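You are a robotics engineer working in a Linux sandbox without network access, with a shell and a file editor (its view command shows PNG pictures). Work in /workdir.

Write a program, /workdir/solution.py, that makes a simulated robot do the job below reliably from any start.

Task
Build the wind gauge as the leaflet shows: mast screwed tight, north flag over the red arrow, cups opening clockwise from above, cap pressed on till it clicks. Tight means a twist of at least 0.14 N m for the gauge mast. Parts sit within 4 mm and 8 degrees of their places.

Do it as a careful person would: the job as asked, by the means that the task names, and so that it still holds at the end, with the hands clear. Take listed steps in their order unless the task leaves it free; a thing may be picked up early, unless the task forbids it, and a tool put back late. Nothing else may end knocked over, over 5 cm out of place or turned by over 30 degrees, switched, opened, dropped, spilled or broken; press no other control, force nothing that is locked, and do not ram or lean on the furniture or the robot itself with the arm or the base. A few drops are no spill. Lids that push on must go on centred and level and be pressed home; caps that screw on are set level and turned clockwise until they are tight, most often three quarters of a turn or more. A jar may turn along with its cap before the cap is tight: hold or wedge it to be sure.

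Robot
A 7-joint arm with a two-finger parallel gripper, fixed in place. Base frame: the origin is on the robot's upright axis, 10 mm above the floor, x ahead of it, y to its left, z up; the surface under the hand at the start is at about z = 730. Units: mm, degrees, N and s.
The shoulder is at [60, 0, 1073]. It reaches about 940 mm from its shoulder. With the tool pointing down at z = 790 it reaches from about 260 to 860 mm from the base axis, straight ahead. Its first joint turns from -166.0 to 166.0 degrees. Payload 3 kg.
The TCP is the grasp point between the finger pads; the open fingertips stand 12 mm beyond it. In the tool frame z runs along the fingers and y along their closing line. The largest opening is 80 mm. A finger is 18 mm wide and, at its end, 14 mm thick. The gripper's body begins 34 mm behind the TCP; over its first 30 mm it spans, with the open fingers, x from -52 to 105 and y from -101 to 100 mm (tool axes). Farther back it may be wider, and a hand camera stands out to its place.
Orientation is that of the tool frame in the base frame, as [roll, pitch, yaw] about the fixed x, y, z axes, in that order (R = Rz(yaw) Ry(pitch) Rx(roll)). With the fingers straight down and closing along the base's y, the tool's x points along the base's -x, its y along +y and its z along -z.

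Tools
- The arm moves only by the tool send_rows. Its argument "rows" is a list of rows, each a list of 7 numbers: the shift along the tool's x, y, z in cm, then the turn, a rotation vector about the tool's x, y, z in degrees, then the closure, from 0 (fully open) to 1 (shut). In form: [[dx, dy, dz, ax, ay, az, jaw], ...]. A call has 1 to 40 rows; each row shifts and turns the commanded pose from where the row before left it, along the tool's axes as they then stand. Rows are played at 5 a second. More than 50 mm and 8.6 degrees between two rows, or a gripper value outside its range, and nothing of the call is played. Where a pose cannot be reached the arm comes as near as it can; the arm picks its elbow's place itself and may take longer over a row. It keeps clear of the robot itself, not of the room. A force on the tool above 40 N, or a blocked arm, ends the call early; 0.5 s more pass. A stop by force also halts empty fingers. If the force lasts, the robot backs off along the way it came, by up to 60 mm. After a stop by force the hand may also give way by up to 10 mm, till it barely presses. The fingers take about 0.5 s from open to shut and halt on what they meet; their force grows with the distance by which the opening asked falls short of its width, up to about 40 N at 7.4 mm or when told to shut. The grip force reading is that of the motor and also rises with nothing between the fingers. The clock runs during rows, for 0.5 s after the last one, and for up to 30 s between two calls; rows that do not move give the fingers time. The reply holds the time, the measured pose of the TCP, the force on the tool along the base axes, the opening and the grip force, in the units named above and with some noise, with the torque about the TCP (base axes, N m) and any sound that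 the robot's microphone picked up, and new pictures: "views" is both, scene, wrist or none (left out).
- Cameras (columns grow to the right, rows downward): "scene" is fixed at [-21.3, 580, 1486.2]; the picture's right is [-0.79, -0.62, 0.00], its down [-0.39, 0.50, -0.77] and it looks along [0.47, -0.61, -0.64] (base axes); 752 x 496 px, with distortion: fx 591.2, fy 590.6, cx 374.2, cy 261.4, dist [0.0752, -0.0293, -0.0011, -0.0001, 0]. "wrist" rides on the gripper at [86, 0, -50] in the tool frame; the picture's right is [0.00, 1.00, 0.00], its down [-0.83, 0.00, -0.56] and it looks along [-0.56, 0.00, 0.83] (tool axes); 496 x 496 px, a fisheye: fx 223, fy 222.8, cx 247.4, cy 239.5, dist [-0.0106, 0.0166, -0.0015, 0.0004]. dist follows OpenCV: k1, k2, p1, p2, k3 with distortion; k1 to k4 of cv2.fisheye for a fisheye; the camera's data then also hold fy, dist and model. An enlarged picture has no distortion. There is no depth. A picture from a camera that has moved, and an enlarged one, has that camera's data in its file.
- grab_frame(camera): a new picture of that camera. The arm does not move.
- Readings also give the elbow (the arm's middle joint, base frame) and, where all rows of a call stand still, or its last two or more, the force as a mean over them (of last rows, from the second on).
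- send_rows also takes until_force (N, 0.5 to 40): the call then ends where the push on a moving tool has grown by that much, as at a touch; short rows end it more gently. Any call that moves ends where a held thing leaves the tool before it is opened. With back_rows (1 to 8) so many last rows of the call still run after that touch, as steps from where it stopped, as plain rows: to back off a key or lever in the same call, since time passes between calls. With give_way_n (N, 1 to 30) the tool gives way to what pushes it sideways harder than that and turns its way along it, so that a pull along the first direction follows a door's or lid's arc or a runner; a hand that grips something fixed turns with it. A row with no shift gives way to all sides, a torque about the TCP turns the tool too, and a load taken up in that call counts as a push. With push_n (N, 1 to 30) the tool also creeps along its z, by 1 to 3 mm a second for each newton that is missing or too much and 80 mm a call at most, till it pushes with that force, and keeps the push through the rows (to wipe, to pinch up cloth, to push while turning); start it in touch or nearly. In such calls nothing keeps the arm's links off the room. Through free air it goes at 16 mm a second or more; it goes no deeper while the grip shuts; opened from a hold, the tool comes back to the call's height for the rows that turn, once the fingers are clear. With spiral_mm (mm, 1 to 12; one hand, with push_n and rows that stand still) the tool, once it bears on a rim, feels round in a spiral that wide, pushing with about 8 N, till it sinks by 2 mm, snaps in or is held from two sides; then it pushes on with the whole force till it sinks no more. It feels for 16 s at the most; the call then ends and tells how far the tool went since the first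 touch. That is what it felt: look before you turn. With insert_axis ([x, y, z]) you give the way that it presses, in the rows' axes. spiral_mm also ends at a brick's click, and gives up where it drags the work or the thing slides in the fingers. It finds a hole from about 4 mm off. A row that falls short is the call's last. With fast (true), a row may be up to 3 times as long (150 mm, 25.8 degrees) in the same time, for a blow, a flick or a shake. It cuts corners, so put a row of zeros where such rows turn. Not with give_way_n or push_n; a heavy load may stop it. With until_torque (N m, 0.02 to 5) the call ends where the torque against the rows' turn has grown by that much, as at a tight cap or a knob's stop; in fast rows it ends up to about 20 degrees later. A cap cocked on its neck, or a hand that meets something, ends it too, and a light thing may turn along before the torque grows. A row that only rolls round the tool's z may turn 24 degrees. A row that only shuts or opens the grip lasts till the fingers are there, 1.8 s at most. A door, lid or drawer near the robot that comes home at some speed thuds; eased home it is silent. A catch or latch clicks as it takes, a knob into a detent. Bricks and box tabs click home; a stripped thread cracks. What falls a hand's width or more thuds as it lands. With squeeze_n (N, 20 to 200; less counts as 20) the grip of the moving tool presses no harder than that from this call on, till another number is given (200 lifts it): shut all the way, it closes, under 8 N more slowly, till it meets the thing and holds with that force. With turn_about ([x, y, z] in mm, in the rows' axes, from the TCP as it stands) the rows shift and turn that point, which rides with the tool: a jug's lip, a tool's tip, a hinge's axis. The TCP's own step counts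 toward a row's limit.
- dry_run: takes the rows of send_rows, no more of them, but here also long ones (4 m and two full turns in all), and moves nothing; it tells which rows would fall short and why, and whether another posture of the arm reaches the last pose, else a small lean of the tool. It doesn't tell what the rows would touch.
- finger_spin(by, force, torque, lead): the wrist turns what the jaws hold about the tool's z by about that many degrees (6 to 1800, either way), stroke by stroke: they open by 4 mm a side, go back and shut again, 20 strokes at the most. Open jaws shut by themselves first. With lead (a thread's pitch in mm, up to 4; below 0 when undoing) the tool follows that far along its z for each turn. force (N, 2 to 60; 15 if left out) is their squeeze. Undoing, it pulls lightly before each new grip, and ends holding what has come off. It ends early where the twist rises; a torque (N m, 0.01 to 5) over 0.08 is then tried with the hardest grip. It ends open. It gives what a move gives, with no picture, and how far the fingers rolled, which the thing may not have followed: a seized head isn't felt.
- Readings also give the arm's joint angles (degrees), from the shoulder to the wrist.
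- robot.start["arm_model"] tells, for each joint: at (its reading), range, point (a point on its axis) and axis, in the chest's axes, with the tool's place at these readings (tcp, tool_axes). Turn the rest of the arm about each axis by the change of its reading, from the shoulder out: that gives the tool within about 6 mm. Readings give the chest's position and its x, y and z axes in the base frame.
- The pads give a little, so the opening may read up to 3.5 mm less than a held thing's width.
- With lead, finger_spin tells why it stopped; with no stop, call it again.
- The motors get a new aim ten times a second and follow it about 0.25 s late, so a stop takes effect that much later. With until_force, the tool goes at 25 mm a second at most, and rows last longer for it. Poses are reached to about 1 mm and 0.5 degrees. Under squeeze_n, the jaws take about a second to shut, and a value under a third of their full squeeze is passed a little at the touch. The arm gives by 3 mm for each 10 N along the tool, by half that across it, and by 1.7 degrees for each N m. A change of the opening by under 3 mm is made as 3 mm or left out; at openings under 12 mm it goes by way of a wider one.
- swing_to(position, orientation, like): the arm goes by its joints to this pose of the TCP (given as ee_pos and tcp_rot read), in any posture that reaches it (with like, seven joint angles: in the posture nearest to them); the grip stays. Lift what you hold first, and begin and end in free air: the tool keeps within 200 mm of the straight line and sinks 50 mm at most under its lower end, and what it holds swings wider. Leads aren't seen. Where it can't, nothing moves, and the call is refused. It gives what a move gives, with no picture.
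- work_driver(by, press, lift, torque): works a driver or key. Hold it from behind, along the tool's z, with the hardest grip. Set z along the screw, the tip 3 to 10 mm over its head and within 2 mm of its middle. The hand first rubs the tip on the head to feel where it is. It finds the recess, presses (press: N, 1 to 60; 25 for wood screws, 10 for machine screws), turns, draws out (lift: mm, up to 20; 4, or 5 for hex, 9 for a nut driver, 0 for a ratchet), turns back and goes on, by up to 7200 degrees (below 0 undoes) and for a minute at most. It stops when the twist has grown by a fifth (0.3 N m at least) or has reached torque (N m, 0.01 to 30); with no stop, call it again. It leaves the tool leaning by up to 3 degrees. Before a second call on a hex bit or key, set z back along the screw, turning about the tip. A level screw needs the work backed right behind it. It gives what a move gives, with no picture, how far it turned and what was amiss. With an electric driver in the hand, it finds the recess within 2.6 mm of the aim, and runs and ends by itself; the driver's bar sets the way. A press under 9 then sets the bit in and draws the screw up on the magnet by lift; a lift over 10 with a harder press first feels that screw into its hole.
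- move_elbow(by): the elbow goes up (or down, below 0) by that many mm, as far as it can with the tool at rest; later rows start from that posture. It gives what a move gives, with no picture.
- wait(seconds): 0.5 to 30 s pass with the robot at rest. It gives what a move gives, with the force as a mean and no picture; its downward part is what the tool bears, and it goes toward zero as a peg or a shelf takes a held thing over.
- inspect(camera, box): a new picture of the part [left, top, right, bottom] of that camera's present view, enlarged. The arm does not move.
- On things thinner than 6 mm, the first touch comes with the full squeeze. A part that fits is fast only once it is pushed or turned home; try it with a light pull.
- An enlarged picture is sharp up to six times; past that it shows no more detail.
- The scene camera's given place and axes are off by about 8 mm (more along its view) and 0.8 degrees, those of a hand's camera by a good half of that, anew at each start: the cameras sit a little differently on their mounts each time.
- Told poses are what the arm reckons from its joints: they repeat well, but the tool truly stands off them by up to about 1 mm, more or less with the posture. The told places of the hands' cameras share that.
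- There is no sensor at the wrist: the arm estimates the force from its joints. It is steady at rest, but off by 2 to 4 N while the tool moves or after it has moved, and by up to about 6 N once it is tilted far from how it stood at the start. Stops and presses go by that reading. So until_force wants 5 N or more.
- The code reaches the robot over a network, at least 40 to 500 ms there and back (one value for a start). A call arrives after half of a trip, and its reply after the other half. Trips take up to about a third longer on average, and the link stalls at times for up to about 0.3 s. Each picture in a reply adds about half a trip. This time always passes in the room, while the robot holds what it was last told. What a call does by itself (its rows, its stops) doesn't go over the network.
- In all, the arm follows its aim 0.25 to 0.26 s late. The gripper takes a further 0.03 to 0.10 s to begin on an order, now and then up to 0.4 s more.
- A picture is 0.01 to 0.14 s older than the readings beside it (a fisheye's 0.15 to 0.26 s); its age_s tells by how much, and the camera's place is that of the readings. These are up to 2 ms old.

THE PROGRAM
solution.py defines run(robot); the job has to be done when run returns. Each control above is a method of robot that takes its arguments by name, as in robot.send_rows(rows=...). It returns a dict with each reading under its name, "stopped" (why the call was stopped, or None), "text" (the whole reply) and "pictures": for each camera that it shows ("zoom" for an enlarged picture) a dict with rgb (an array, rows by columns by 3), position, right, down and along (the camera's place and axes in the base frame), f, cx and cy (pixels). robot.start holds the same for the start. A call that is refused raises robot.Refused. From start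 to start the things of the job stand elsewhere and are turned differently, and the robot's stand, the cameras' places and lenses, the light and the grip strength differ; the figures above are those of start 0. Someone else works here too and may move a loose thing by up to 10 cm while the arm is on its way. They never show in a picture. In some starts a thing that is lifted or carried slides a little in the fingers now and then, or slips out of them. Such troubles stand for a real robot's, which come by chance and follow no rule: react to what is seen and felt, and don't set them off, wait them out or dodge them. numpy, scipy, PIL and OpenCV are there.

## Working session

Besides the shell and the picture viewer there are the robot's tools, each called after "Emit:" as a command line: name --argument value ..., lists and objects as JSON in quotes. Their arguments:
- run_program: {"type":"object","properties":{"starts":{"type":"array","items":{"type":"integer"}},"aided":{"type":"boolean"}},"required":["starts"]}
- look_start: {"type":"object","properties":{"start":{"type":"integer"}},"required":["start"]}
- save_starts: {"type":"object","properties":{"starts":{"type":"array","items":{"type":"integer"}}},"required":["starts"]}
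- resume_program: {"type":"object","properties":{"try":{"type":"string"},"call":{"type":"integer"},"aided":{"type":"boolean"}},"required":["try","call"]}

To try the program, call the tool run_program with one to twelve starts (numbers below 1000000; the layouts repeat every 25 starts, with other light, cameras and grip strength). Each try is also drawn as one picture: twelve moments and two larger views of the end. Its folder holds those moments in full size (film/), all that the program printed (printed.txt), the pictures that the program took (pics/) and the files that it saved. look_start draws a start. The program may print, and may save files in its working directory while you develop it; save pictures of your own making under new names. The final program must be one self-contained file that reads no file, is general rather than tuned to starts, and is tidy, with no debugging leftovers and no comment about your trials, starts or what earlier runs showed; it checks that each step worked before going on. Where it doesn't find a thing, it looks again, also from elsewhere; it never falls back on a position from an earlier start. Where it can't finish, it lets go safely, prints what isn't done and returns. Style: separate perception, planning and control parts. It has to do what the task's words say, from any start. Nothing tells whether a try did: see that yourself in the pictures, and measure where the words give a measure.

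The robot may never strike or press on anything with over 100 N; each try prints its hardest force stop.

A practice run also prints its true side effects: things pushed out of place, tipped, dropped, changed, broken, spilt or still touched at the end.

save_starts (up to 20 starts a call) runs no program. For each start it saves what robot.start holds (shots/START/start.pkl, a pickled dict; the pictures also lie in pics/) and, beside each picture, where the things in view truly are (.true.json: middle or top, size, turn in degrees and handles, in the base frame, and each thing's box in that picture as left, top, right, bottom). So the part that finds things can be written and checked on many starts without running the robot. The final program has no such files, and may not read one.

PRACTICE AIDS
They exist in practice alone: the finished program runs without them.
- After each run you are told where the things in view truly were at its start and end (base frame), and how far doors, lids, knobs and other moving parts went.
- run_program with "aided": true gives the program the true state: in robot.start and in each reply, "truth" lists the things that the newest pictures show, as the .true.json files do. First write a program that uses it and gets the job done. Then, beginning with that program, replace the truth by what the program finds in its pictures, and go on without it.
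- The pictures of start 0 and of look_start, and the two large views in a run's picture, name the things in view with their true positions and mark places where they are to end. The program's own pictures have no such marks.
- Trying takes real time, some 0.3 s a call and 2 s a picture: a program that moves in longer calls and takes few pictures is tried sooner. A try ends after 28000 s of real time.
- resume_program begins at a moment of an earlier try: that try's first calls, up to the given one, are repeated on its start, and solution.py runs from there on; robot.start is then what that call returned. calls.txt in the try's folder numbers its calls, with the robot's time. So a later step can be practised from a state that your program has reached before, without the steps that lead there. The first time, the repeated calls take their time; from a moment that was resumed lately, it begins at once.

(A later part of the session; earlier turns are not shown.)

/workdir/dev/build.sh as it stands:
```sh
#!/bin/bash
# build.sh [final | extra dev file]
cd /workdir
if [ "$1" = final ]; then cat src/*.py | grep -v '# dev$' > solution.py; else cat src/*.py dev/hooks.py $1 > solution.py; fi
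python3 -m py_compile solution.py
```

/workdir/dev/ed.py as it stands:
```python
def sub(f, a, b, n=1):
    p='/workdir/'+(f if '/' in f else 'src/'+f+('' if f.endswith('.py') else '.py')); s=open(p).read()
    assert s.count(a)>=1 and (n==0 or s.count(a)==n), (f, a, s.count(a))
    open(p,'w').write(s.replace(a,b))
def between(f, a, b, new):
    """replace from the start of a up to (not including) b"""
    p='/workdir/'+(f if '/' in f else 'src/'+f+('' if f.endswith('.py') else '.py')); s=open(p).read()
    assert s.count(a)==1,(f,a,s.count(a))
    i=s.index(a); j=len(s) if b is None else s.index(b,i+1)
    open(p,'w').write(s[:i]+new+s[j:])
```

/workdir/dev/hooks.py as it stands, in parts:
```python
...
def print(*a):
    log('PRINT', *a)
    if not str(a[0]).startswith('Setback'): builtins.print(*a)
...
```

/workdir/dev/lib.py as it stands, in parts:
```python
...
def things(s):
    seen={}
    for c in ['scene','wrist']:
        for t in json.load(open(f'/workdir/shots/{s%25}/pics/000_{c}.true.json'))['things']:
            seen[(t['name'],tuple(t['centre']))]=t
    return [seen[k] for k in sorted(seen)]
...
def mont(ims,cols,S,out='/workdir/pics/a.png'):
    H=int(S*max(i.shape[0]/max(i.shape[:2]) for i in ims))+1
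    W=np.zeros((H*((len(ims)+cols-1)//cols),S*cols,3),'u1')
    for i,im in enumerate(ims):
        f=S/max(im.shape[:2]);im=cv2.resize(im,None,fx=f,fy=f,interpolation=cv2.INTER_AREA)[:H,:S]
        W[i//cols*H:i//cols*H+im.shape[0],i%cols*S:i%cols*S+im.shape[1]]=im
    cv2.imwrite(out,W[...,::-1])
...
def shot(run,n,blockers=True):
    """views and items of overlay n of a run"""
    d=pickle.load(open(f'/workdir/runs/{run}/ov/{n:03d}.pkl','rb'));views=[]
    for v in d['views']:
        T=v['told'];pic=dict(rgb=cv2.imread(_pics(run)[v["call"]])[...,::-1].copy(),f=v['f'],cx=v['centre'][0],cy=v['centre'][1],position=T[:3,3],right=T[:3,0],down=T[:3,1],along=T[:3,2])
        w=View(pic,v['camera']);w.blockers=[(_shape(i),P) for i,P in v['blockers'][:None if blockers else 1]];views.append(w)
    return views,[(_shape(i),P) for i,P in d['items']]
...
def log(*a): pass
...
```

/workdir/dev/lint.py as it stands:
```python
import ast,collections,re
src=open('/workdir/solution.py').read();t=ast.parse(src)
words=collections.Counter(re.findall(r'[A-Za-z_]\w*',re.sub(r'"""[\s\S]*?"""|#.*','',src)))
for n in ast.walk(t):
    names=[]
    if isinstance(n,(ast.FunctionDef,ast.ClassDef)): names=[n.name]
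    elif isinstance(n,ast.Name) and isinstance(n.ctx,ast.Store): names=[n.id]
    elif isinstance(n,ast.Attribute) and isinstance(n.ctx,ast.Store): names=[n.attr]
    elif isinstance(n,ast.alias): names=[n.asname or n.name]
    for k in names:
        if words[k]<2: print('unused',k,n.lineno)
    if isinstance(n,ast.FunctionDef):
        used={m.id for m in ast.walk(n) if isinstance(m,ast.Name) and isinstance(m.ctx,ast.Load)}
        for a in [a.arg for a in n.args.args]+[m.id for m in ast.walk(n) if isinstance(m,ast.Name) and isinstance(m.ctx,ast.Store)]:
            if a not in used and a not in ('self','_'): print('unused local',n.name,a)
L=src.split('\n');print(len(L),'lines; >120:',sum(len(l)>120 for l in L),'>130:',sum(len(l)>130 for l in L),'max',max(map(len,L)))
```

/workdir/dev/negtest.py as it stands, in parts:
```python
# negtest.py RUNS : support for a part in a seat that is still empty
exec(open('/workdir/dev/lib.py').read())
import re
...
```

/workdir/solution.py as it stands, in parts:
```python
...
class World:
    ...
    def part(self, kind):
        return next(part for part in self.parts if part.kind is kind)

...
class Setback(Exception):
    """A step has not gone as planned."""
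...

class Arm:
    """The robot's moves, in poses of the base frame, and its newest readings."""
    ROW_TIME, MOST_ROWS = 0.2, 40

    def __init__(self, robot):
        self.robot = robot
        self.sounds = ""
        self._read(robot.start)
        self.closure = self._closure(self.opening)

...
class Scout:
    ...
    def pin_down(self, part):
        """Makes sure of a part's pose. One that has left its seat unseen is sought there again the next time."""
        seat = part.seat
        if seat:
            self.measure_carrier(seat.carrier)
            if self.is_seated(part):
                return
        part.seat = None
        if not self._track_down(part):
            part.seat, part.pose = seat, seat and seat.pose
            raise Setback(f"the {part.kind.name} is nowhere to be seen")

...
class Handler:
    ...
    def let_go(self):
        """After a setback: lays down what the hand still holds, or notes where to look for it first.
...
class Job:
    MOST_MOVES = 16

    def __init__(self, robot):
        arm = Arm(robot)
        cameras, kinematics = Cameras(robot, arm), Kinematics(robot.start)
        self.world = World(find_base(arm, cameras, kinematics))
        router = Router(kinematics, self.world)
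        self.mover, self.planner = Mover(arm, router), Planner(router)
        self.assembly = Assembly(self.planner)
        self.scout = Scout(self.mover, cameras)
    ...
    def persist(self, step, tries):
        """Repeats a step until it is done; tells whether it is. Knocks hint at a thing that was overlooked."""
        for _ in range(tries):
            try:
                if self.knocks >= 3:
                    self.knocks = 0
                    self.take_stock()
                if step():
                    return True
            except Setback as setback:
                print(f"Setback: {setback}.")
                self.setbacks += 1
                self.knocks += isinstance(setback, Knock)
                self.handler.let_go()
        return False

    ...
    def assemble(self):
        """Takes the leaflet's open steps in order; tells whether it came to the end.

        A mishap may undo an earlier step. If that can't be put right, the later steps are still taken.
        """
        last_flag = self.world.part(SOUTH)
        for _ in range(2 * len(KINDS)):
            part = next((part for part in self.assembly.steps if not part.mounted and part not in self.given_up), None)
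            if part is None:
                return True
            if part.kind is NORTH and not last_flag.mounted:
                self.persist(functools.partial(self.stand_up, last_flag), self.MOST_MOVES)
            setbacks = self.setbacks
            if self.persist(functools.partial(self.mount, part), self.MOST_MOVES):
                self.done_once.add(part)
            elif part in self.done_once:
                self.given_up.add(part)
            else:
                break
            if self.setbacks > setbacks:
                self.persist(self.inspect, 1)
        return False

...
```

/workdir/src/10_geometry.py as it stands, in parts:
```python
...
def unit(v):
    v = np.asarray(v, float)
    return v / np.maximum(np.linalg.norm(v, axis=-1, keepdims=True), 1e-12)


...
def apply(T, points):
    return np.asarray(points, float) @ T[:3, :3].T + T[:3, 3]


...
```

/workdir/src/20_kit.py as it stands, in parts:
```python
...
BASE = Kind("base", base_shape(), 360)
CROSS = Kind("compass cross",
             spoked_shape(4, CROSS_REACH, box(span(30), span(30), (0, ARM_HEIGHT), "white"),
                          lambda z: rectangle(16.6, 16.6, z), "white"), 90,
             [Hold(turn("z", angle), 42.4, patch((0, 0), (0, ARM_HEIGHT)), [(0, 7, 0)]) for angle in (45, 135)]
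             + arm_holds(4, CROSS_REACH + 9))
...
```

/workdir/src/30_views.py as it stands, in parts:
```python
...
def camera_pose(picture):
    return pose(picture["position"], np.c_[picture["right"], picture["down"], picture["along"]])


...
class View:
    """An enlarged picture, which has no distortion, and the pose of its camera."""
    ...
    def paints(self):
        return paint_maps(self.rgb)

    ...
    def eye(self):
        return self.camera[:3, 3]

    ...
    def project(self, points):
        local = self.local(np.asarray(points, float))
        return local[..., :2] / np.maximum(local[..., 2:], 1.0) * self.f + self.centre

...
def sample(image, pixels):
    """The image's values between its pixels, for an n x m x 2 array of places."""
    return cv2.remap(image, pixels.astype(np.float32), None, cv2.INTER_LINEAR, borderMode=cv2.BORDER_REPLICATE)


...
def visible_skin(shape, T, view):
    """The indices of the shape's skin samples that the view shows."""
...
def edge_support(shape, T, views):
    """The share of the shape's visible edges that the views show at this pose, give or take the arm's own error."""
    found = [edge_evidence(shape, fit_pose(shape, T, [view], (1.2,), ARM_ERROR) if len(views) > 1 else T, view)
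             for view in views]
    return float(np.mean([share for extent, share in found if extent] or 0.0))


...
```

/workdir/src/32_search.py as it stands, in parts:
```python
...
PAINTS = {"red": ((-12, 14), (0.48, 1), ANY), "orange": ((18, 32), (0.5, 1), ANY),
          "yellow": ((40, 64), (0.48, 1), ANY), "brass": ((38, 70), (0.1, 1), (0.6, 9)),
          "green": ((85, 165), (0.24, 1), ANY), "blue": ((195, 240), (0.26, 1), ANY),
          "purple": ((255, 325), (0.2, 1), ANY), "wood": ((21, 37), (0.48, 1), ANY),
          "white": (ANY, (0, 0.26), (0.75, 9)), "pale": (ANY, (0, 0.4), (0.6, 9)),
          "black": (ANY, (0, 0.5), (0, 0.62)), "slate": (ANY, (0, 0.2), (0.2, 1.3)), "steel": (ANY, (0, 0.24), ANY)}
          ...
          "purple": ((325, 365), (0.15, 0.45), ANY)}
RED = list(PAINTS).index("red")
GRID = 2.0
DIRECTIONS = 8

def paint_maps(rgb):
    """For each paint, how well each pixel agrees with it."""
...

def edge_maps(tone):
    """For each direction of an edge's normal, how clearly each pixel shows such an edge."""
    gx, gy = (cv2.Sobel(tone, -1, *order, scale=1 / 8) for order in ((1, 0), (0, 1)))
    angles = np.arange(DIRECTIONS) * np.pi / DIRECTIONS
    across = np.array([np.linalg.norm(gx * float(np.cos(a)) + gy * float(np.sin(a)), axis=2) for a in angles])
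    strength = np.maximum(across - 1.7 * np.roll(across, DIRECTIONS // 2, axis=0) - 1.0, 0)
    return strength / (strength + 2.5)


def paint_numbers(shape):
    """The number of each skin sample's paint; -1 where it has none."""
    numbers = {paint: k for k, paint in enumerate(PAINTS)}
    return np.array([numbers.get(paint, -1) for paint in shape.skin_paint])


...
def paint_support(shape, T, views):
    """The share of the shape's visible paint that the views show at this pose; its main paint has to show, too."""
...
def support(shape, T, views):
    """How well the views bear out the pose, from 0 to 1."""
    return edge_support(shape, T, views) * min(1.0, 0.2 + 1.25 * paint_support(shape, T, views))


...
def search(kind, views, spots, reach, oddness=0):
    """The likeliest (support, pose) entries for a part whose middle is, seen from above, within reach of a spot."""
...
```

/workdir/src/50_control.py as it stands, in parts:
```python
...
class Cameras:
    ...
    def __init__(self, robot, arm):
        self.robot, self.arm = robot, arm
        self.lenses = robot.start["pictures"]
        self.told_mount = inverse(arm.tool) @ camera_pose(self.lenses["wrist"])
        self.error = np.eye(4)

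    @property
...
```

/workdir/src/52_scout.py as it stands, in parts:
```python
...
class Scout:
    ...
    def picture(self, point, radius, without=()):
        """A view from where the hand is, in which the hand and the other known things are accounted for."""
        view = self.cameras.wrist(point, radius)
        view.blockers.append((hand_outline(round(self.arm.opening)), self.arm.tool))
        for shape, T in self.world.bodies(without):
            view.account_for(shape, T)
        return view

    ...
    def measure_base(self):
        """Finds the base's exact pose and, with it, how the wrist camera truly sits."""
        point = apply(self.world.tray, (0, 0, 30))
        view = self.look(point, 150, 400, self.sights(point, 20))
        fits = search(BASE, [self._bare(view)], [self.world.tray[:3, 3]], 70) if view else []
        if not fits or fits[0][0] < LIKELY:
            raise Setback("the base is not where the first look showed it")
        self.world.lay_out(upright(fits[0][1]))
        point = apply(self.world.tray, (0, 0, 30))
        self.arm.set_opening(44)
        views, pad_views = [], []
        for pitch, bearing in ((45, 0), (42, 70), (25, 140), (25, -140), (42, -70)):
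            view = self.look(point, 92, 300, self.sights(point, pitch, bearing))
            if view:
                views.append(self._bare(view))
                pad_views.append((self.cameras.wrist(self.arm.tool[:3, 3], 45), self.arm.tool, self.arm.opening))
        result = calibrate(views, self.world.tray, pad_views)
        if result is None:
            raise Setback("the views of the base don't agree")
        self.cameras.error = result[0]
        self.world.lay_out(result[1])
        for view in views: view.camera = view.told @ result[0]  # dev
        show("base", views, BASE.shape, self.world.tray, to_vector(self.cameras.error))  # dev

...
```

Emit:
run_program --starts '[194,169,195]'

```text
start 194: the program ran to its end; ended at 2469 s after 1390 calls; force stops 0; side effects: none; picture: runs/035_start194/film.png
truly, at the start (base frame, mm): compass cross middle [150.0, 717.0, 758.0], turned 4.0 degrees; north flag middle [540.0, 222.0, 756.0], turned 159.0 degrees; east flag middle [581.0, 453.0, 756.0], turned 22.0 degrees; south flag middle [800.0, 256.0, 768.0], turned -169.0 degrees; west flag middle [610.0, 109.0, 756.0], turned -115.0 degrees; brass bearing middle [132.0, 456.0, 756.0], turned -127.0 degrees; vane boom middle [31.0, 575.0, 760.0], turned -68.0 degrees; spacer sleeve middle [286.0, 434.0, 780.0], turned 10.0 degrees; three-armed rotor middle [293.0, 623.0, 760.0], turned -41.0 degrees; vane tail middle [483.0, 219.0, 782.0], turned -41.0 degrees; vane pointer middle [568.0, 146.0, 779.0], turned -41.0 degrees; wind cup middle [554.0, 361.0, 762.0], turned -151.0 degrees; wind cup middle [719.0, 177.0, 762.0], turned -35.0 degrees; wind cup middle [651.0, 357.0, 762.0], turned -78.0 degrees; gauge mast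 middle [379.0, 302.0, 833.0], turned -41.0 degrees; mast cap middle [347.0, 330.0, 761.0], turned 47.0 degrees
truly, at the end (base frame, mm): compass cross middle [401.0, 483.0, 808.0], turned 48.0 degrees; north flag middle [456.0, 432.0, 828.0], turned 138.0 degrees; east flag middle [350.0, 427.0, 828.0], turned 48.0 degrees; south flag middle [345.0, 534.0, 828.0], turned 138.0 degrees; west flag middle [451.0, 538.0, 828.0], turned 48.0 degrees; brass bearing middle [401.0, 483.0, 868.0], turned -151.0 degrees; vane boom middle [400.0, 483.0, 882.0], turned 138.0 degrees; spacer sleeve middle [400.0, 482.0, 920.0], turned 84.0 degrees; three-armed rotor middle [407.0, 466.0, 958.0], turned -158.0 degrees; vane tail middle [466.0, 424.0, 904.0], turned -42.0 degrees; vane pointer middle [341.0, 536.0, 901.0], turned 138.0 degrees; wind cup middle [443.0, 538.0, 990.0], turned 51.0 degrees; wind cup middle [331.0, 491.0, 990.0], turned 172.0 degrees; wind cup middle [427.0, 417.0, 990.0], turned -69.0 degrees; gauge mast middle [400.0, 482.0, 897.0], turned -5.0 degrees; mast cap middle [400.0, 482.0, 979.0], turned -24.0 degrees
The wind gauge is built.

start 169: the program ran to its end; ended at 8307 s after 2706 calls; force stops 0; side effects: none; picture: runs/035_start169/film.png
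truly, at the start (base frame, mm): compass cross middle [150.0, 717.0, 752.0], turned 4.0 degrees; north flag middle [540.0, 222.0, 751.0], turned 159.0 degrees; east flag middle [581.0, 453.0, 751.0], turned 22.0 degrees; south flag middle [800.0, 256.0, 763.0], turned -169.0 degrees; west flag middle [610.0, 109.0, 751.0], turned -115.0 degrees; brass bearing middle [132.0, 456.0, 750.0], turned -127.0 degrees; vane boom middle [31.0, 575.0, 754.0], turned -68.0 degrees; spacer sleeve middle [286.0, 434.0, 774.0], turned 10.0 degrees; three-armed rotor middle [293.0, 623.0, 754.0], turned -41.0 degrees; vane tail middle [483.0, 219.0, 777.0], turned -41.0 degrees; vane pointer middle [568.0, 146.0, 774.0], turned -41.0 degrees; wind cup middle [554.0, 361.0, 756.0], turned -151.0 degrees; wind cup middle [719.0, 177.0, 756.0], turned -35.0 degrees; wind cup middle [651.0, 357.0, 756.0], turned -78.0 degrees; gauge mast middle [379.0, 302.0, 828.0], turned -41.0 degrees; mast cap middle [347.0, 330.0, 755.0], turned 47.0 degrees
truly, at the end (base frame, mm): compass cross middle [400.0, 483.0, 802.0], turned 139.0 degrees; north flag middle [457.0, 434.0, 823.0], turned 138.0 degrees; east flag middle [351.0, 427.0, 823.0], turned 49.0 degrees; south flag middle [344.0, 533.0, 823.0], turned -41.0 degrees; west flag middle [450.0, 540.0, 823.0], turned 49.0 degrees; brass bearing middle [400.0, 483.0, 862.0], turned -60.0 degrees; vane boom middle [400.0, 483.0, 876.0], turned 142.0 degrees; spacer sleeve middle [400.0, 483.0, 914.0], turned 44.0 degrees; three-armed rotor middle [406.0, 467.0, 953.0], turned -161.0 degrees; vane tail middle [469.0, 429.0, 899.0], turned -38.0 degrees; vane pointer middle [337.0, 533.0, 896.0], turned 142.0 degrees; wind cup middle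 [444.0, 540.0, 982.0], turned 49.0 degrees; wind cup middle [719.0, 177.0, 756.0], turned -35.0 degrees; wind cup middle [651.0, 357.0, 756.0], turned -78.0 degrees; gauge mast middle [400.0, 483.0, 892.0], turned -178.0 degrees; mast cap middle [347.0, 330.0, 755.0], turned 47.0 degrees
Not done: wind cup, wind cup, mast cap.

start 195: the program ran to its end; ended at 2772 s after 1412 calls; force stops 0; side effects: none; picture: runs/035_start195/film.png
truly, at the start (base frame, mm): compass cross middle [282.0, 822.0, 751.0], turned -126.0 degrees; north flag middle [663.0, 57.0, 750.0], turned -147.0 degrees; east flag middle [584.0, 381.0, 750.0], turned 132.0 degrees; south flag middle [679.0, 162.0, 750.0], turned 20.0 degrees; west flag middle [842.0, 261.0, 750.0], turned 85.0 degrees; brass bearing middle [307.0, 468.0, 749.0], turned -164.0 degrees; vane boom middle [217.0, 597.0, 753.0], turned -154.0 degrees; spacer sleeve middle [561.0, 266.0, 773.0], turned -46.0 degrees; three-armed rotor middle [467.0, 630.0, 753.0], turned -49.0 degrees; vane tail middle [600.0, 204.0, 776.0], turned -49.0 degrees; vane pointer middle [674.0, 120.0, 773.0], turned -49.0 degrees; wind cup middle [737.0, 390.0, 757.0], turned -76.0 degrees; wind cup middle [652.0, 219.0, 755.0], turned -106.0 degrees; wind cup middle [737.0, 62.0, 755.0], turned -66.0 degrees; gauge mast middle [509.0, 300.0, 826.0], turned -49.0 degrees; mast cap middle [453.0, 360.0, 754.0], turned 73.0 degrees
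truly, at the end (base frame, mm): compass cross middle [558.0, 475.0, 801.0], turned -140.0 degrees; north flag middle [606.0, 418.0, 822.0], turned 130.0 degrees; east flag middle [500.0, 426.0, 822.0], turned 40.0 degrees; south flag middle [509.0, 532.0, 822.0], turned -50.0 degrees; west flag middle [615.0, 524.0, 822.0], turned -140.0 degrees; brass bearing middle [557.0, 475.0, 861.0], turned -143.0 degrees; vane boom middle [557.0, 475.0, 875.0], turned 131.0 degrees; spacer sleeve middle [558.0, 475.0, 913.0], turned -26.0 degrees; three-armed rotor middle [570.0, 487.0, 951.0], turned -44.0 degrees; vane tail middle [615.0, 409.0, 898.0], turned -49.0 degrees; vane pointer middle [504.0, 535.0, 895.0], turned 131.0 degrees; wind cup middle [605.0, 527.0, 984.0], turned 46.0 degrees; wind cup middle [489.0, 489.0, 984.0], turned 166.0 degrees; wind cup middle [577.0, 408.0, 983.0], turned -75.0 degrees; gauge mast middle [557.0, 475.0, 890.0], turned -12.0 degrees; mast cap middle [557.0, 475.0, 973.0], turned -157.0 degrees
The wind gauge is built.
```

```bash
cd /workdir && dev/build.sh final; cmp solution.py old/solution_034.py; R=runs/035_start169/log.txt; for s in 194 195 169; do tail -1 runs/035_start$s/log.txt | cut -c1-60; done; grep -E "PRINT|SOUND|PLAN|MOUNTED wind" $R | awk '$1>900' | sed 's/PRINT Setback: /!! /; s/three-armed //; s/wind //g' | cut -c1-75 | head -50 | tr '\n' ';'; echo; N=$(grep -n "PLAN wind cup -> three" $R | head -1 | cut -d: -f1); sed -n "$N,+42p" $R | sed -E 's/stopped in row.*/STOP/' | cut -c1-110
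```

```text
1390 2734 PRINT The wind gauge is built.
1403 2962 PRINT The wind gauge is built.
2610 23205 PRINT Not done: wind cup, wind cup, mast cap.
936 6263 PLAN vane pointer -> vane boom h0 c0.9 +0>+0 tcp[1 0 27];1008 6445 PLAN rotor -> park h1 c1.6 +0>+0 tcp[-14 24.2 13];1032 6495 PLAN vane pointer -> park R c6.5 +20>+20 tcp[0.6 -9.4 13.4];1061 6559 PLAN vane pointer -> vane boom h1 c8.8 +45>-53 tcp[0 -12.9 12.3];1078 6582 !! the vane pointer can't be brought to its place in this grip.;1092 6601 PLAN vane pointer -> vane boom h1 c4.6 +50>-48 tcp[0 -14.3 10];1193 6722 PLAN vane tail -> vane boom h0 c0.7 +0>+5 tcp[10.8 0 26];1245 6853 PLAN spacer sleeve -> gauge mast h3 c1.2 +0>+0 tcp[0 0 53];1297 6925 PLAN rotor -> gauge mast h1 c1.4 +0>+0 tcp[-14 24.2 12.3];1411 7973 !! the cup is nowhere to be seen.;1464 8840 !! the cup is nowhere to be seen.;1511 9869 !! the cup is nowhere to be seen.;1561 10798 !! the cup is nowhere to be seen.;1617 11850 !! the cup is nowhere to be seen.;1642 12300 PLAN cup -> park h5 c3.8 +30>+30 tcp[0.4 6.4 36.6];1669 12375 PLAN cup -> rotor h7 c1.6 -10>+80 tcp[0.1 4.9 38.5];1715 12475 MOUNTED cup True [0.6 -0.2 0.8];1840 13276 !! the cup is nowhere to be seen.;1894 13858 !! the cup is nowhere to be seen.;1943 14586 !! the cup is nowhere to be seen.;1998 15202 !! the cup is nowhere to be seen.;2048 15952 !! the cup is nowhere to be seen.;2100 16589 !! the cup is nowhere to be seen.;2149 17344 !! the cup is nowhere to be seen.;2201 17940 !! the cup is nowhere to be seen.;2253 18700 !! the cup is nowhere to be seen.;2304 19227 !! the cup is nowhere to be seen.;2353 19965 !! the cup is nowhere to be seen.;2408 20591 !! the cup is nowhere to be seen.;2457 21333 !! the cup is nowhere to be seen.;2509 21884 !! the cup is nowhere to be seen.;2559 22586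 !! the cup is nowhere to be seen.;2610 23205 !! the cup is nowhere to be seen.;2610 23205 PRINT Not done: cup, cup, mast cap.;
1669 12375 PLAN wind cup -> three-armed rotor h7 c1.6 -10>+80 tcp[0.1 4.9 38.5]
1675 12386 #208 measure three-armed rotor 0.88 [0.2 0.2 -0.1 0 0.4 -0.2]
1680 12392 #209 hover wind cup 0.56 [0.2 0 0.2 0.1 0.1 0]
1683 12402 shut 55.90 58.00 [-0.2 0.2 1.1 0 0.1 0.4]
1686 12410 #210 held wind cup 0.65 [0.1 -0 -0.8 0.1 -0.9 -0.1] 55.90
1692 12428 #211 held wind cup 0.56 [0.2 -0.1 0.2 0.1 -0 -0] 55.90
1693 12432 #212 carrier three-armed rotor 0.74 [0.1 -0.4 -0 0.2 0.1 -0.1]
1695 12435 align [0.7 0.2 3.2] 0.23 [3.7 1.5 -1.4]
1696 12443 enter [-0.9 -0.4 -11.7] [3.7 1.9 -1] None
1698 12448 #213 held wind cup 0.58 [-0.1 -0.2 0.2 0 0.5 -0.3] 55.90
1699 12452 #214 carrier three-armed rotor 0.77 [-0.1 -0.2 0 0.3 0.1 -0.8]
1700 12456 home [-0.2 -0.3 -3.3] [3.3 1.4 1.5] None
1709 12469 #215 measure three-armed rotor 0.82 [-0.7 0.6 -0.1 -2.1 1.5 0.6]
1715 12475 #216 measure wind cup 0.49 [-0.1 0.6 -0.2 -0.7 0.2 -0.2]
1715 12475 MOUNTED wind cup True [0.6 -0.2 0.8]
1721 12483 #217 measure base 0.81 [-0 -0.1 0.1 -0 0 0.1]
1727 12489 #218 measure compass cross 0.31 [0.1 0.7 0.2 0.4 -0.1 -0.1]
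1733 12494 #219 measure north flag 0.91 [-0.4 0.1 -0.3 -0.2 -0.1 -0.1]
1733 12494 FINAL north flag True [0.2 0.1 0.4]
1739 12500 #220 measure west flag 0.91 [-0.7 0.8 -0.9 -0.2 0.2 0]
1739 12500 FINAL west flag True [0.6 -0.3 0.7]
1745 12505 #221 measure east flag 0.87 [0.5 -0.4 -0 0.2 -0.1 0.1]
1745 12505 FINAL east flag True [0.6 0.4 0.2]
1751 12512 #222 measure south flag 0.85 [0.4 -0 -0.6 0.3 0 0.3]
1751 12512 FINAL south flag True [0.8 0 0.1]
1757 12517 #223 measure vane boom 0.84 [-0.3 -0.3 -0.2 0.2 -0.2 -0.1]
1763 12522 #224 measure vane pointer 0.80 [-0.5 0.7 0.4 0.5 -0.2 0.8]
1763 12522 FINAL vane pointer True [0.3 -0.5 0.6]
1769 12528 #225 measure vane tail 0.40 [0.1 0.4 -0.5 -0.4 0.2 -0.3]
1769 12528 FINAL vane tail True [1 -0.9 1.6]
1775 12533 #226 measure three-armed rotor 0.87 [-0.3 -0.3 0.1 0.8 0.2 -0.1]
1781 12539 #227 measure wind cup 0.49 [0.1 0.8 0 -0.9 0.1 0.3]
1781 12539 FINAL wind cup True [1.3 -0.2 1.6]
1787 12550 #228 examine wind cup 0.17
1790 12570 stock wind cup 0.25 [272 881 755 38 104 104]
1791 12578 #229 stock
1806 12707 stock wind cup 0.46 [236 922 767 105 36 111]
1807 12838 stock wind cup 0.45 [164 993 744 -20 25 -16]
1808 12853 stock mast cap 0.97 [347 330 745 0 -0 166]
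1809 12854 #230 stock
1815 12867 #231 examine wind cup 0.13
1831 13055 stock wind cup 0.65 [261 1008 776 101 -4 -105]
1832 13246 stock wind cup 0.37 [603 363 754 73 62 62]
```

```bash
cd /workdir && R=runs/035_start169; grep -E "stock (wind|compass|spacer|gauge|vane p)|examine (wind|compass|spacer|vane p)|measure (compass|spacer)" $R/log.txt | head -36 | cut -d' ' -f3- | cut -c1-52 | tr '\n' ';'; echo; cat > /tmp/c.py <<'E'
exec(open('/workdir/dev/lib.py').read())
run='035_start169'
V,items=shot(run,3);V2,it2=shot(run,207);V3,it3=shot(run,218)
mont([V[1].rgb,V[2].rgb,V2[0].rgb,V3[0].rgb],4,400)
def stats(views,shape,T):
    p=paint_numbers(shape)
    for v in views:
        hsv=cv2.cvtColor(cv2.blur(v.rgb.astype(np.float32)/255,(3,3)),cv2.COLOR_RGB2HSV)
        i=visible_skin(shape,T,v)
        for k in set(p[i])-{-1}:
            x,y=v.project(apply(T,shape.skin[i[p[i]==k]])).round().astype(int).T
            print(list(PAINTS)[k],len(x),np.percentile(hsv[y,x],[20,50,80],axis=0).T.round(2).tolist(),'%.2f'%v.paints[k,y,x].mean())
    print('edge',edge_support(shape,T,views),'paint',paint_support(shape,T,views))
stats(V2,*it2[0]);stats(V3,*it3[0])
E
python3 /tmp/c.py | sed -E 's/([0-9]\.[0-9]{2})[0-9]+/\1/g'; sed -n 20,54p src/30_views.py; grep -n "paints\|def clues" -A1 src/30_views.py
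```

```text
stock compass cross 0.79 [150 717 748 0 -0 4];stock gauge mast 0.83 [380 301 747 -0 0 -47];stock vane pointer 0.36 [299 249 760 14 32 136];stock wind cup 0.49 [567 338 756 29 -111 -111];stock wind cup 0.43 [678 364 753 75 -60 -60];stock wind cup 0.39 [736 199 752 87 -27 -27];stock spacer sleeve 0.58 [286 434 745 -0 -0 0];#4 examine vane pointer 0.33;stock gauge mast 0.66 [381 302 741 0 0 -26];stock vane pointer 0.48 [355 427 759 21 -10 -38];#6 examine vane pointer 0.25;stock compass cross 0.64 [150 717 746 0 -0 4];stock gauge mast 0.82 [380 302 745 0 -0 -16];stock vane pointer 0.57 [557 155 769 -2 0 -42];stock wind cup 0.46 [567 338 756 28 -111 -111];stock wind cup 0.46 [678 364 755 75 -60 -60];stock wind cup 0.40 [735 200 755 87 -27 -27];stock spacer sleeve 0.49 [287 435 745 -0 0 -17];#8 examine vane pointer 0.79;#9 examine wind cup 0.44;#10 examine wind cup 0.36;stock wind cup 0.52 [569 337 758 40 -122 -103];stock wind cup 0.47 [678 363 752 76 -66 -54];#12 examine wind cup 0.41;stock compass cross 0.53 [149 717 746 -0 0 -176];stock gauge mast 0.80 [378 302 745 0 0 -59];stock vane pointer 0.56 [557 155 759 -1 -0 -40];stock wind cup 0.51 [567 338 755 29 -111 -111];stock wind cup 0.43 [640 393 750 86 1 -1];stock wind cup 0.64 [250 994 752 55 -24 -140];stock spacer sleeve 0.53 [444 436 755 88 -37 -35];#14 examine wind cup 0.27;stock compass cross 0.65 [149 718 745 0 -0 4];stock gauge mast 0.76 [380 303 746 0 -0 -61];stock vane pointer 0.54 [394 563 746 42 -26 -114];stock wind cup 0.49 [568 337 755 28 -111 -111];
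red 284 [[9.47, 11.7, 18.59], [0.63, 0.8, 0.86], [0.43, 0.48, 0.56]] 0.76
steel 1218 [[33.33, 35.62, 44.03], [0.18, 0.27, 0.36], [0.4, 0.47, 0.69]] 0.56
wood 212 [[26.85, 27.4, 27.78], [0.63, 0.66, 0.68], [0.36, 0.49, 0.57]] 0.99
red 293 [[11.02, 12.79, 15.7], [0.69, 0.78, 0.81], [0.48, 0.53, 0.63]] 0.82
steel 1218 [[32.52, 35.14, 41.4], [0.18, 0.29, 0.41], [0.45, 0.57, 0.85]] 0.49
wood 211 [[26.95, 27.69, 28.62], [0.62, 0.64, 0.7], [0.35, 0.85, 0.91]] 0.98
edge 0.69 paint 0.62
white 1348 [[31.98, 32.6, 33.3], [0.33, 0.36, 0.4], [0.48, 0.55, 0.74]] 0.15
white 996 [[31.81, 32.49, 33.07], [0.34, 0.36, 0.42], [0.48, 0.58, 0.79]] 0.12
edge 0.82 paint 0.13
        z = np.maximum(z, 1.0)
        r2 = np.minimum((x * x + y * y) / z ** 2, 1.0)
        scale = (1 + k[0] * r2 + k[1] * r2 ** 2 + k[4] * r2 ** 3) / z
    return np.c_[x * scale * lens["f"] + lens["cx"], y * scale * lens.get("fy", lens["f"]) + lens["cy"]]


class View:
    """An enlarged picture, which has no distortion, and the pose of its camera."""

    def __init__(self, picture, camera):
        self.rgb = picture["rgb"]
        self.f = picture["f"]
        self.centre = np.array([picture["cx"], picture["cy"]])
        self.size = np.array(self.rgb.shape[1::-1])
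        self.told = camera_pose(picture)
        self.camera = camera
        self.blockers = []
        self.tone = cv2.GaussianBlur(np.sqrt(self.rgb.astype(np.float32) + 12) * 16, (0, 0), 0.9)
        self._clues, self._erased = None, 0

    def paints(self):
        return paint_maps(self.rgb)

    def clues(self, point):
        """The coarse maps, at the scale that suits the first point asked about."""
        if self._clues is None:
            self._clues = Clues(self, point)
        for shape, T in self.blockers[self._erased:]:
            for solid in shape.solids if shape is not BASE.shape else ():
                self._clues.erase(self.project(apply(T, solid.corners)))
        self._erased = len(self.blockers)
        return self._clues

    def account_for(self, shape, T):
41:    def paints(self):
42-        return paint_maps(self.rgb)
--
44:    def clues(self, point):
45-        """The coarse maps, at the scale that suits the first point asked about."""
```

View /workdir/pics/a.png

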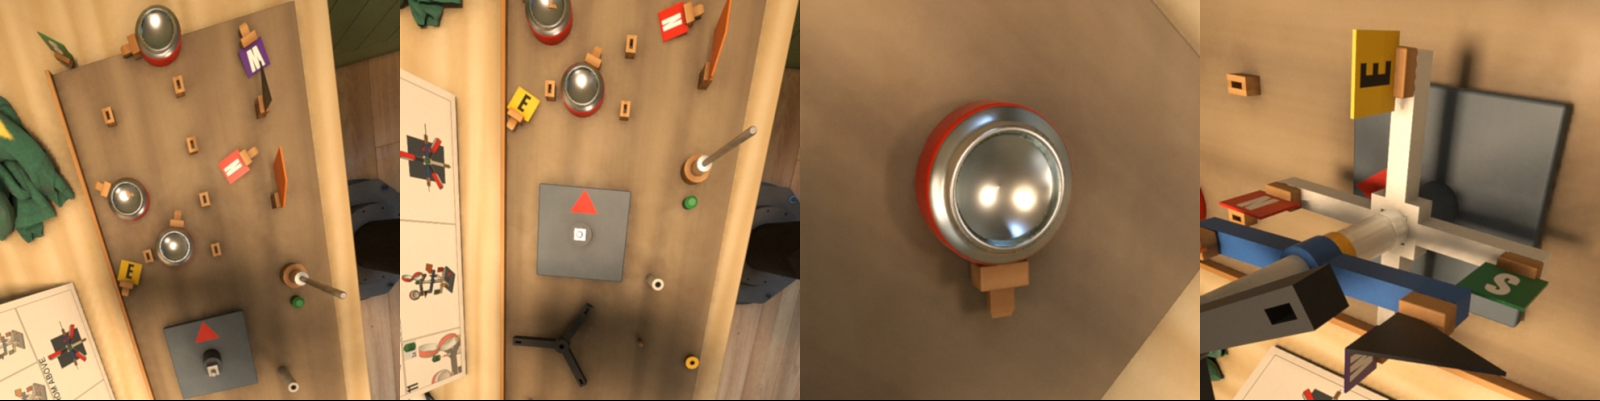

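```bash
cd /workdir && cat > /tmp/wb.py <<'E'
exec(open('/workdir/dev/lib.py').read())
from multiprocessing import Pool
def col(views,shape,T,paint):
    px=[]
    for v in views:
        i=visible_skin(shape,T,v);i=i[shape.skin_paint[i]==paint]
        x,y=v.project(apply(T,shape.skin[i])).round().astype(int).T;px.append(v.rgb[y,x]+1.)
    px=np.concatenate(px);return np.median(px/px[:,1:2],0)[[0,2]]
def f(run):
    L=open(f'runs/{run}/log.txt').read().split('\n')
    def first(k): return [int(l.split('#')[1].split()[0]) for l in L if '#' in l and k in l]
    V,it=shot(run,1);B=it[0][1];out=[col(V,BASE.shape,B,'slate')]
    px=np.concatenate([sample(v.rgb.astype('f4'),v.project(apply(B,[(x,y,0) for x in (-85,-75,75,85) for y in range(-60,61,10)]))[None])[0]+1 for v in V]);out.append(np.median(px/px[:,1:2],0)[[0,2]])
    V,it=shot(run,first('measure compass')[3]);out.append(col(V,CROSS.shape,it[0][1],'white'))
    sc=[float(l.split()[-1]) for l in L if 'examine wind cup' in l][:5]
    return run[9:],np.r_[np.concatenate(out),np.median(sc)]
R=Pool(2).map(f,[run for r in ('026','027','028','030','031','035') for run in sorted(os.listdir('runs')) if run.startswith(r)],1)
R.sort(key=lambda r:r[1][1]/r[1][0]);A=np.array([r[1] for r in R])
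for r in R[:10]+R[-4:]: print(r[0],r[1],'sat %.2f %.2f %.2f'%tuple(1-r[1][[1,3,5]]/r[1][[0,2,4]]))
print(np.percentile(A,[0,10,25,50,75,90,100],axis=0));print(np.corrcoef(np.c_[A[:,[1,3,5]]/A[:,[0,2,4]],A[:,6]].T))
E
time python3 /tmp/wb.py; grep -n "View(" src/*.py | cut -c1-140; grep -n "\.rgb" src/*.py | cut -c1-140
```

```text
src/50_control.py:103:        return View(picture, camera_pose(picture))
src/50_control.py:115:        return View(picture, camera_pose(picture) @ self.error)
src/30_views.py:30:        self.rgb = picture["rgb"]
src/30_views.py:33:        self.size = np.array(self.rgb.shape[1::-1])
src/30_views.py:37:        self.tone = cv2.GaussianBlur(np.sqrt(self.rgb.astype(np.float32) + 12) * 16, (0, 0), 0.9)
src/30_views.py:42:        return paint_maps(self.rgb)
numpy/_core/fromnumeric.py:3860: RuntimeWarning: Mean of empty slice.
  return _methods._mean(a, axis=axis, dtype=dtype,
numpy/_core/_methods.py:144: RuntimeWarning: invalid value encountered in scalar divide
  ret = ret.dtype.type(ret / rcount)
multiprocessing.pool.RemoteTraceback: 
"""
Traceback (most recent call last):
  File "/tmp/wb.py", line 14, in f
    V,it=shot(run,first('measure compass')[3]);out.append(col(V,CROSS.shape,it[0][1],'white'))
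                  ~~~~~~~~~~~~~~~~~~~~~~~~^^^
IndexError: list index out of range
"""

The above exception was the direct cause of the following exception:

Traceback (most recent call last):
  File "/tmp/wb.py", line 17, in <module>
    R=Pool(2).map(f,[run for r in ('026','027','028','030','031','035') for run in sorted(os.listdir('runs')) if run.startswith(r)],1)
IndexError: list index out of range

real	0m7.745s
user	0m7.272s
sys	0m0.679s
```

```bash
cd /workdir && sed -i "s/^def f(run):/def f(run):\n    try: return g(run)\n    except IndexError: return None\ndef g(run):/; s/^R.sort/R=[r for r in R if r and np.isfinite(r[1]).all()];R.sort/" /tmp/wb.py && python3 /tmp/wb.py 2>/dev/null
```

```text
169 [1.08 0.87 1.32 0.66 1.18 0.78 0.39] sat 0.19 0.50 0.34
122 [1.04 0.94 1.28 0.72 1.1  0.85 0.67] sat 0.09 0.44 0.23
39 [1.02 0.93 1.27 0.71 1.1  0.83 0.64] sat 0.08 0.44 0.24
34 [1.01 0.93 1.24 0.71 1.08 0.86 0.63] sat 0.08 0.43 0.20
62 [0.99 0.92 1.24 0.7  1.1  0.82 0.69] sat 0.07 0.44 0.26
29 [1.03 0.96 1.28 0.74 1.11 0.88 0.69] sat 0.07 0.42 0.20
57 [1.03 0.96 1.28 0.73 1.11 0.87 0.67] sat 0.07 0.43 0.22
75 [1.06 1.   1.32 0.76 1.12 0.92 0.64] sat 0.06 0.43 0.18
87 [1.03 0.97 1.28 0.74 1.12 0.86 0.68] sat 0.06 0.42 0.23
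124 [1.03 0.97 1.27 0.75 1.1  0.88 0.7 ] sat 0.05 0.41 0.20
148 [0.95 1.11 1.19 0.84 1.06 0.96 0.73] sat -0.17 0.29 0.09
96 [0.9  1.06 1.13 0.8  1.   0.94 0.72] sat -0.17 0.29 0.06
25 [0.95 1.12 1.18 0.86 1.05 0.99 0.69] sat -0.18 0.27 0.06
106 [0.94 1.11 1.17 0.85 1.06 0.97 0.66] sat -0.18 0.27 0.08
[[0.9  0.87 1.13 0.66 1.   0.78 0.39]
 [0.94 0.95 1.17 0.72 1.05 0.86 0.64]
 [0.96 0.97 1.2  0.74 1.06 0.87 0.66]
 [0.98 0.99 1.22 0.76 1.08 0.89 0.69]
 [1.   1.03 1.25 0.78 1.1  0.92 0.71]
 [1.03 1.06 1.28 0.81 1.11 0.94 0.74]
 [1.08 1.12 1.32 0.86 1.18 0.99 0.78]]
[[1.   0.99 0.93 0.41]
 [0.99 1.   0.95 0.39]
 [0.93 0.95 1.   0.43]
 [0.41 0.39 0.43 1.  ]]
```

```bash
cd /workdir && diff -rq src old/src_034; cat > /tmp/e.py <<'E'
exec(open('/workdir/dev/ed.py').read())
sub('30_views','''    """An enlarged picture, which has no distortion, and the pose of its camera."""

    def __init__(self, picture, camera):
        self.rgb = picture["rgb"]
''','''    """An enlarged picture, which has no distortion, its camera's pose, and the gains that undo its colour cast."""

    def __init__(self, picture, camera, gains=1.0):
        self.rgb, self.gains = picture["rgb"], gains
''')
sub('30_views','return paint_maps(self.rgb)','return paint_maps(np.minimum(self.rgb * self.gains, 255))')
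sub('32_search','''def edge_maps(tone):''','''def white_balance(views, base):
    """The gains for red, green and blue with which the base's plate shows in its own colour."""
    shape, colours = BASE.shape, []
    for view in views:
        index = visible_skin(shape, base, view)
        plate = shape.skin[index[shape.skin_paint[index] == "slate"]]
        x, y = view.project(apply(base, plate)).round().astype(int).T
        colours.extend(view.rgb[y, x] + 1.0)
    gains = PLATE_COLOUR / np.median(unit(colours), axis=0)
    return gains / gains.min()


def edge_maps(tone):''')
sub('32_search','''RED = list(PAINTS).index("red")
''','''RED = list(PAINTS).index("red")
PLATE_COLOUR = np.array([0.98, 1.0, 1.0])
''')
sub('50_control','''        self.error = np.eye(4)
''','''        self.error, self.gains = np.eye(4), np.ones(3)
''')
sub('50_control','return View(picture, camera_pose(picture) @ self.error)','return View(picture, camera_pose(picture) @ self.error, self.gains)')
sub('52_scout','''how the wrist camera truly sits."""''','''how the wrist camera truly sits and how it tints things."""''')
sub('52_scout','''        self.cameras.error = result[0]
''','''        self.cameras.error, self.cameras.gains = result[0], white_balance(views, result[1])
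''')
E
python3 /tmp/e.py && cat > /tmp/wt.py <<'E'
exec(open('/workdir/dev/lib.py').read())
import re
from multiprocessing import Pool
def f(run):
    V,it=shot(run,1);g=white_balance(V,it[0][1]);S={}
    for l in open(f'runs/{run}/log.txt'):
        m=re.search(r'#(\d+) (examine|measure|hover) (.*?) (\d\.\d\d)',l)
        if m and float(m[4])>.3 and len(S.get((m[2][0],m[3]),()))<4:
            V,it=shot(run,int(m[1]));a=support(*it[0],V)
            for v in V: v.gains=g;del v.paints
            S.setdefault((m[2][0],m[3]),[]).append((a,support(*it[0],V)))
    out=[f'{k[0]}:{k[1].split()[0 if "flag" in k[1] else -1]} %.2f>%.2f'%tuple(np.min(v,0)) for k,v in S.items() if abs(np.subtract(*np.min(v,0)))>.04]
    return f'{run} {g.round(2)} worst %.2f>%.2f '%tuple(np.concatenate(list(S.values())).min(0))+'; '.join(out)
print(*Pool(2).map(f,['035_start169','030_start122','026_start39','031_start106','026_start25','028_start96','031_start148','035_start194','028_start75','031_start101'],1),sep='\n')
E
time python3 /tmp/wt.py
```

```text
035_start169 [1.   1.1  1.27] worst 0.33>0.33 e:cup 0.36>0.63; e:sleeve 0.54>0.68; e:cross 0.52>0.84; h:cross 0.44>0.90; m:cross 0.67>0.86; h:south 0.63>0.68; m:west 0.80>0.85; m:bearing 0.52>0.88; h:pointer 0.37>0.64; h:cup 0.33>0.56; m:cup 0.49>0.62
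030_start122 [1.   1.06 1.13] worst 0.53>0.48 h:south 0.59>0.48; m:bearing 0.77>0.88
026_start39 [1.   1.04 1.11] worst 0.50>0.51 e:bearing 0.75>0.81; m:bearing 0.82>0.88
031_start106 [1.16 1.11 1.  ] worst 0.53>0.55 h:north 0.56>0.67; m:bearing 0.75>0.66
026_start25 [1.16 1.12 1.  ] worst 0.48>0.53 h:south 0.48>0.54
028_start96 [1.15 1.06 1.  ] worst 0.53>0.53 
031_start148 [1.15 1.11 1.  ] worst 0.48>0.48 h:east 0.77>0.83; e:bearing 0.82>0.77
035_start194 [1.   1.04 1.06] worst 0.38>0.43 e:bearing 0.67>0.79; m:bearing 0.74>0.90; m:cup 0.38>0.43
028_start75 [1.   1.09 1.09] worst 0.43>0.43 h:south 0.67>0.58; h:north 0.70>0.63; e:bearing 0.61>0.81; m:bearing 0.65>0.91
031_start101 [1.11 1.07 1.  ] worst 0.54>0.59 h:south 0.54>0.68; h:north 0.69>0.80
real	2m4.648s
user	3m45.470s
sys	0m12.999s
```

```bash
cd /workdir && cat > /tmp/e.py <<'E'
exec(open('/workdir/dev/ed.py').read())
sub('50_control','''class Arm:
''','''class Lost(Setback):
    """A search of the whole bench hasn't shown a part."""


class Arm:
''')
sub('52_scout','raise Setback(f"the {part.kind.name} is nowhere to be seen")','raise Lost(f"the {part.kind.name} is nowhere to be seen")')
sub('60_job','''    MOST_MOVES = 16
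''','''    MOST_MOVES, MOST_SEARCHES = 16, 4
''')
sub('60_job','''        for _ in range(tries):
            try:
''','''        searches = 0
        for _ in range(tries):
            try:
''')
sub('60_job','''                self.handler.let_go()
''','''                searches += isinstance(setback, Lost)
                self.handler.let_go()
            if searches == self.MOST_SEARCHES:
                break
''')
sub('60_job','''            if self.persist(functools.partial(self.mount, part), self.MOST_MOVES):
                self.done_once.add(part)
            elif part in self.done_once:
                self.given_up.add(part)
            else:
                break
            if self.setbacks > setbacks:
                self.persist(self.inspect, 1)
''','''            is_done = self.persist(functools.partial(self.mount, part), self.MOST_MOVES)
            if self.setbacks > setbacks:
                self.persist(self.inspect, 1)
            if is_done:
                self.done_once.add(part)
            elif part in self.done_once:
                self.given_up.add(part)
            else:
                break
''')
sub('dev/surveytest.py','''    for v in V:
''','''    import types;S.arm=types.SimpleNamespace(settle=lambda:0);g=white_balance(shot(run,1)[0],B)
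    for v in V:
        v.gains=g
''')
E
python3 /tmp/e.py && dev/build.sh final && python3 dev/lint.py && diff old/solution_034.py solution.py | grep -c . ; grep -n -E "# dev|pickle|truth|Logged|test drop|_RUN" solution.py | head -3; time timeout 330 python3 dev/surveytest.py 035_start169 031_start106
```

```text
unused run 3011
3018 lines; >120: 0 >130: 0 max 120
75
031_start106 [] doubt [] 121s
035_start169 [] doubt [] 138s
real	2m19.340s
user	4m18.099s
sys	0m0.422s
```

```bash
cd /workdir && dev/build.sh final && python3 dev/lint.py; wc -l solution.py; python3 -c "import ast;ast.parse(open('solution.py').read())"; ls runs | tail -20
```

```text
unused run 3011
3018 lines; >120: 0 >130: 0 max 120
3017 solution.py
032_start172
032_start178
032_start189
032_start195
033_start101
034_start155
034_start156
034_start158
034_start160
034_start171
034_start173
034_start174
034_start175
034_start177
034_start182
034_start194
034_start220
035_start169
035_start194
035_start195
```

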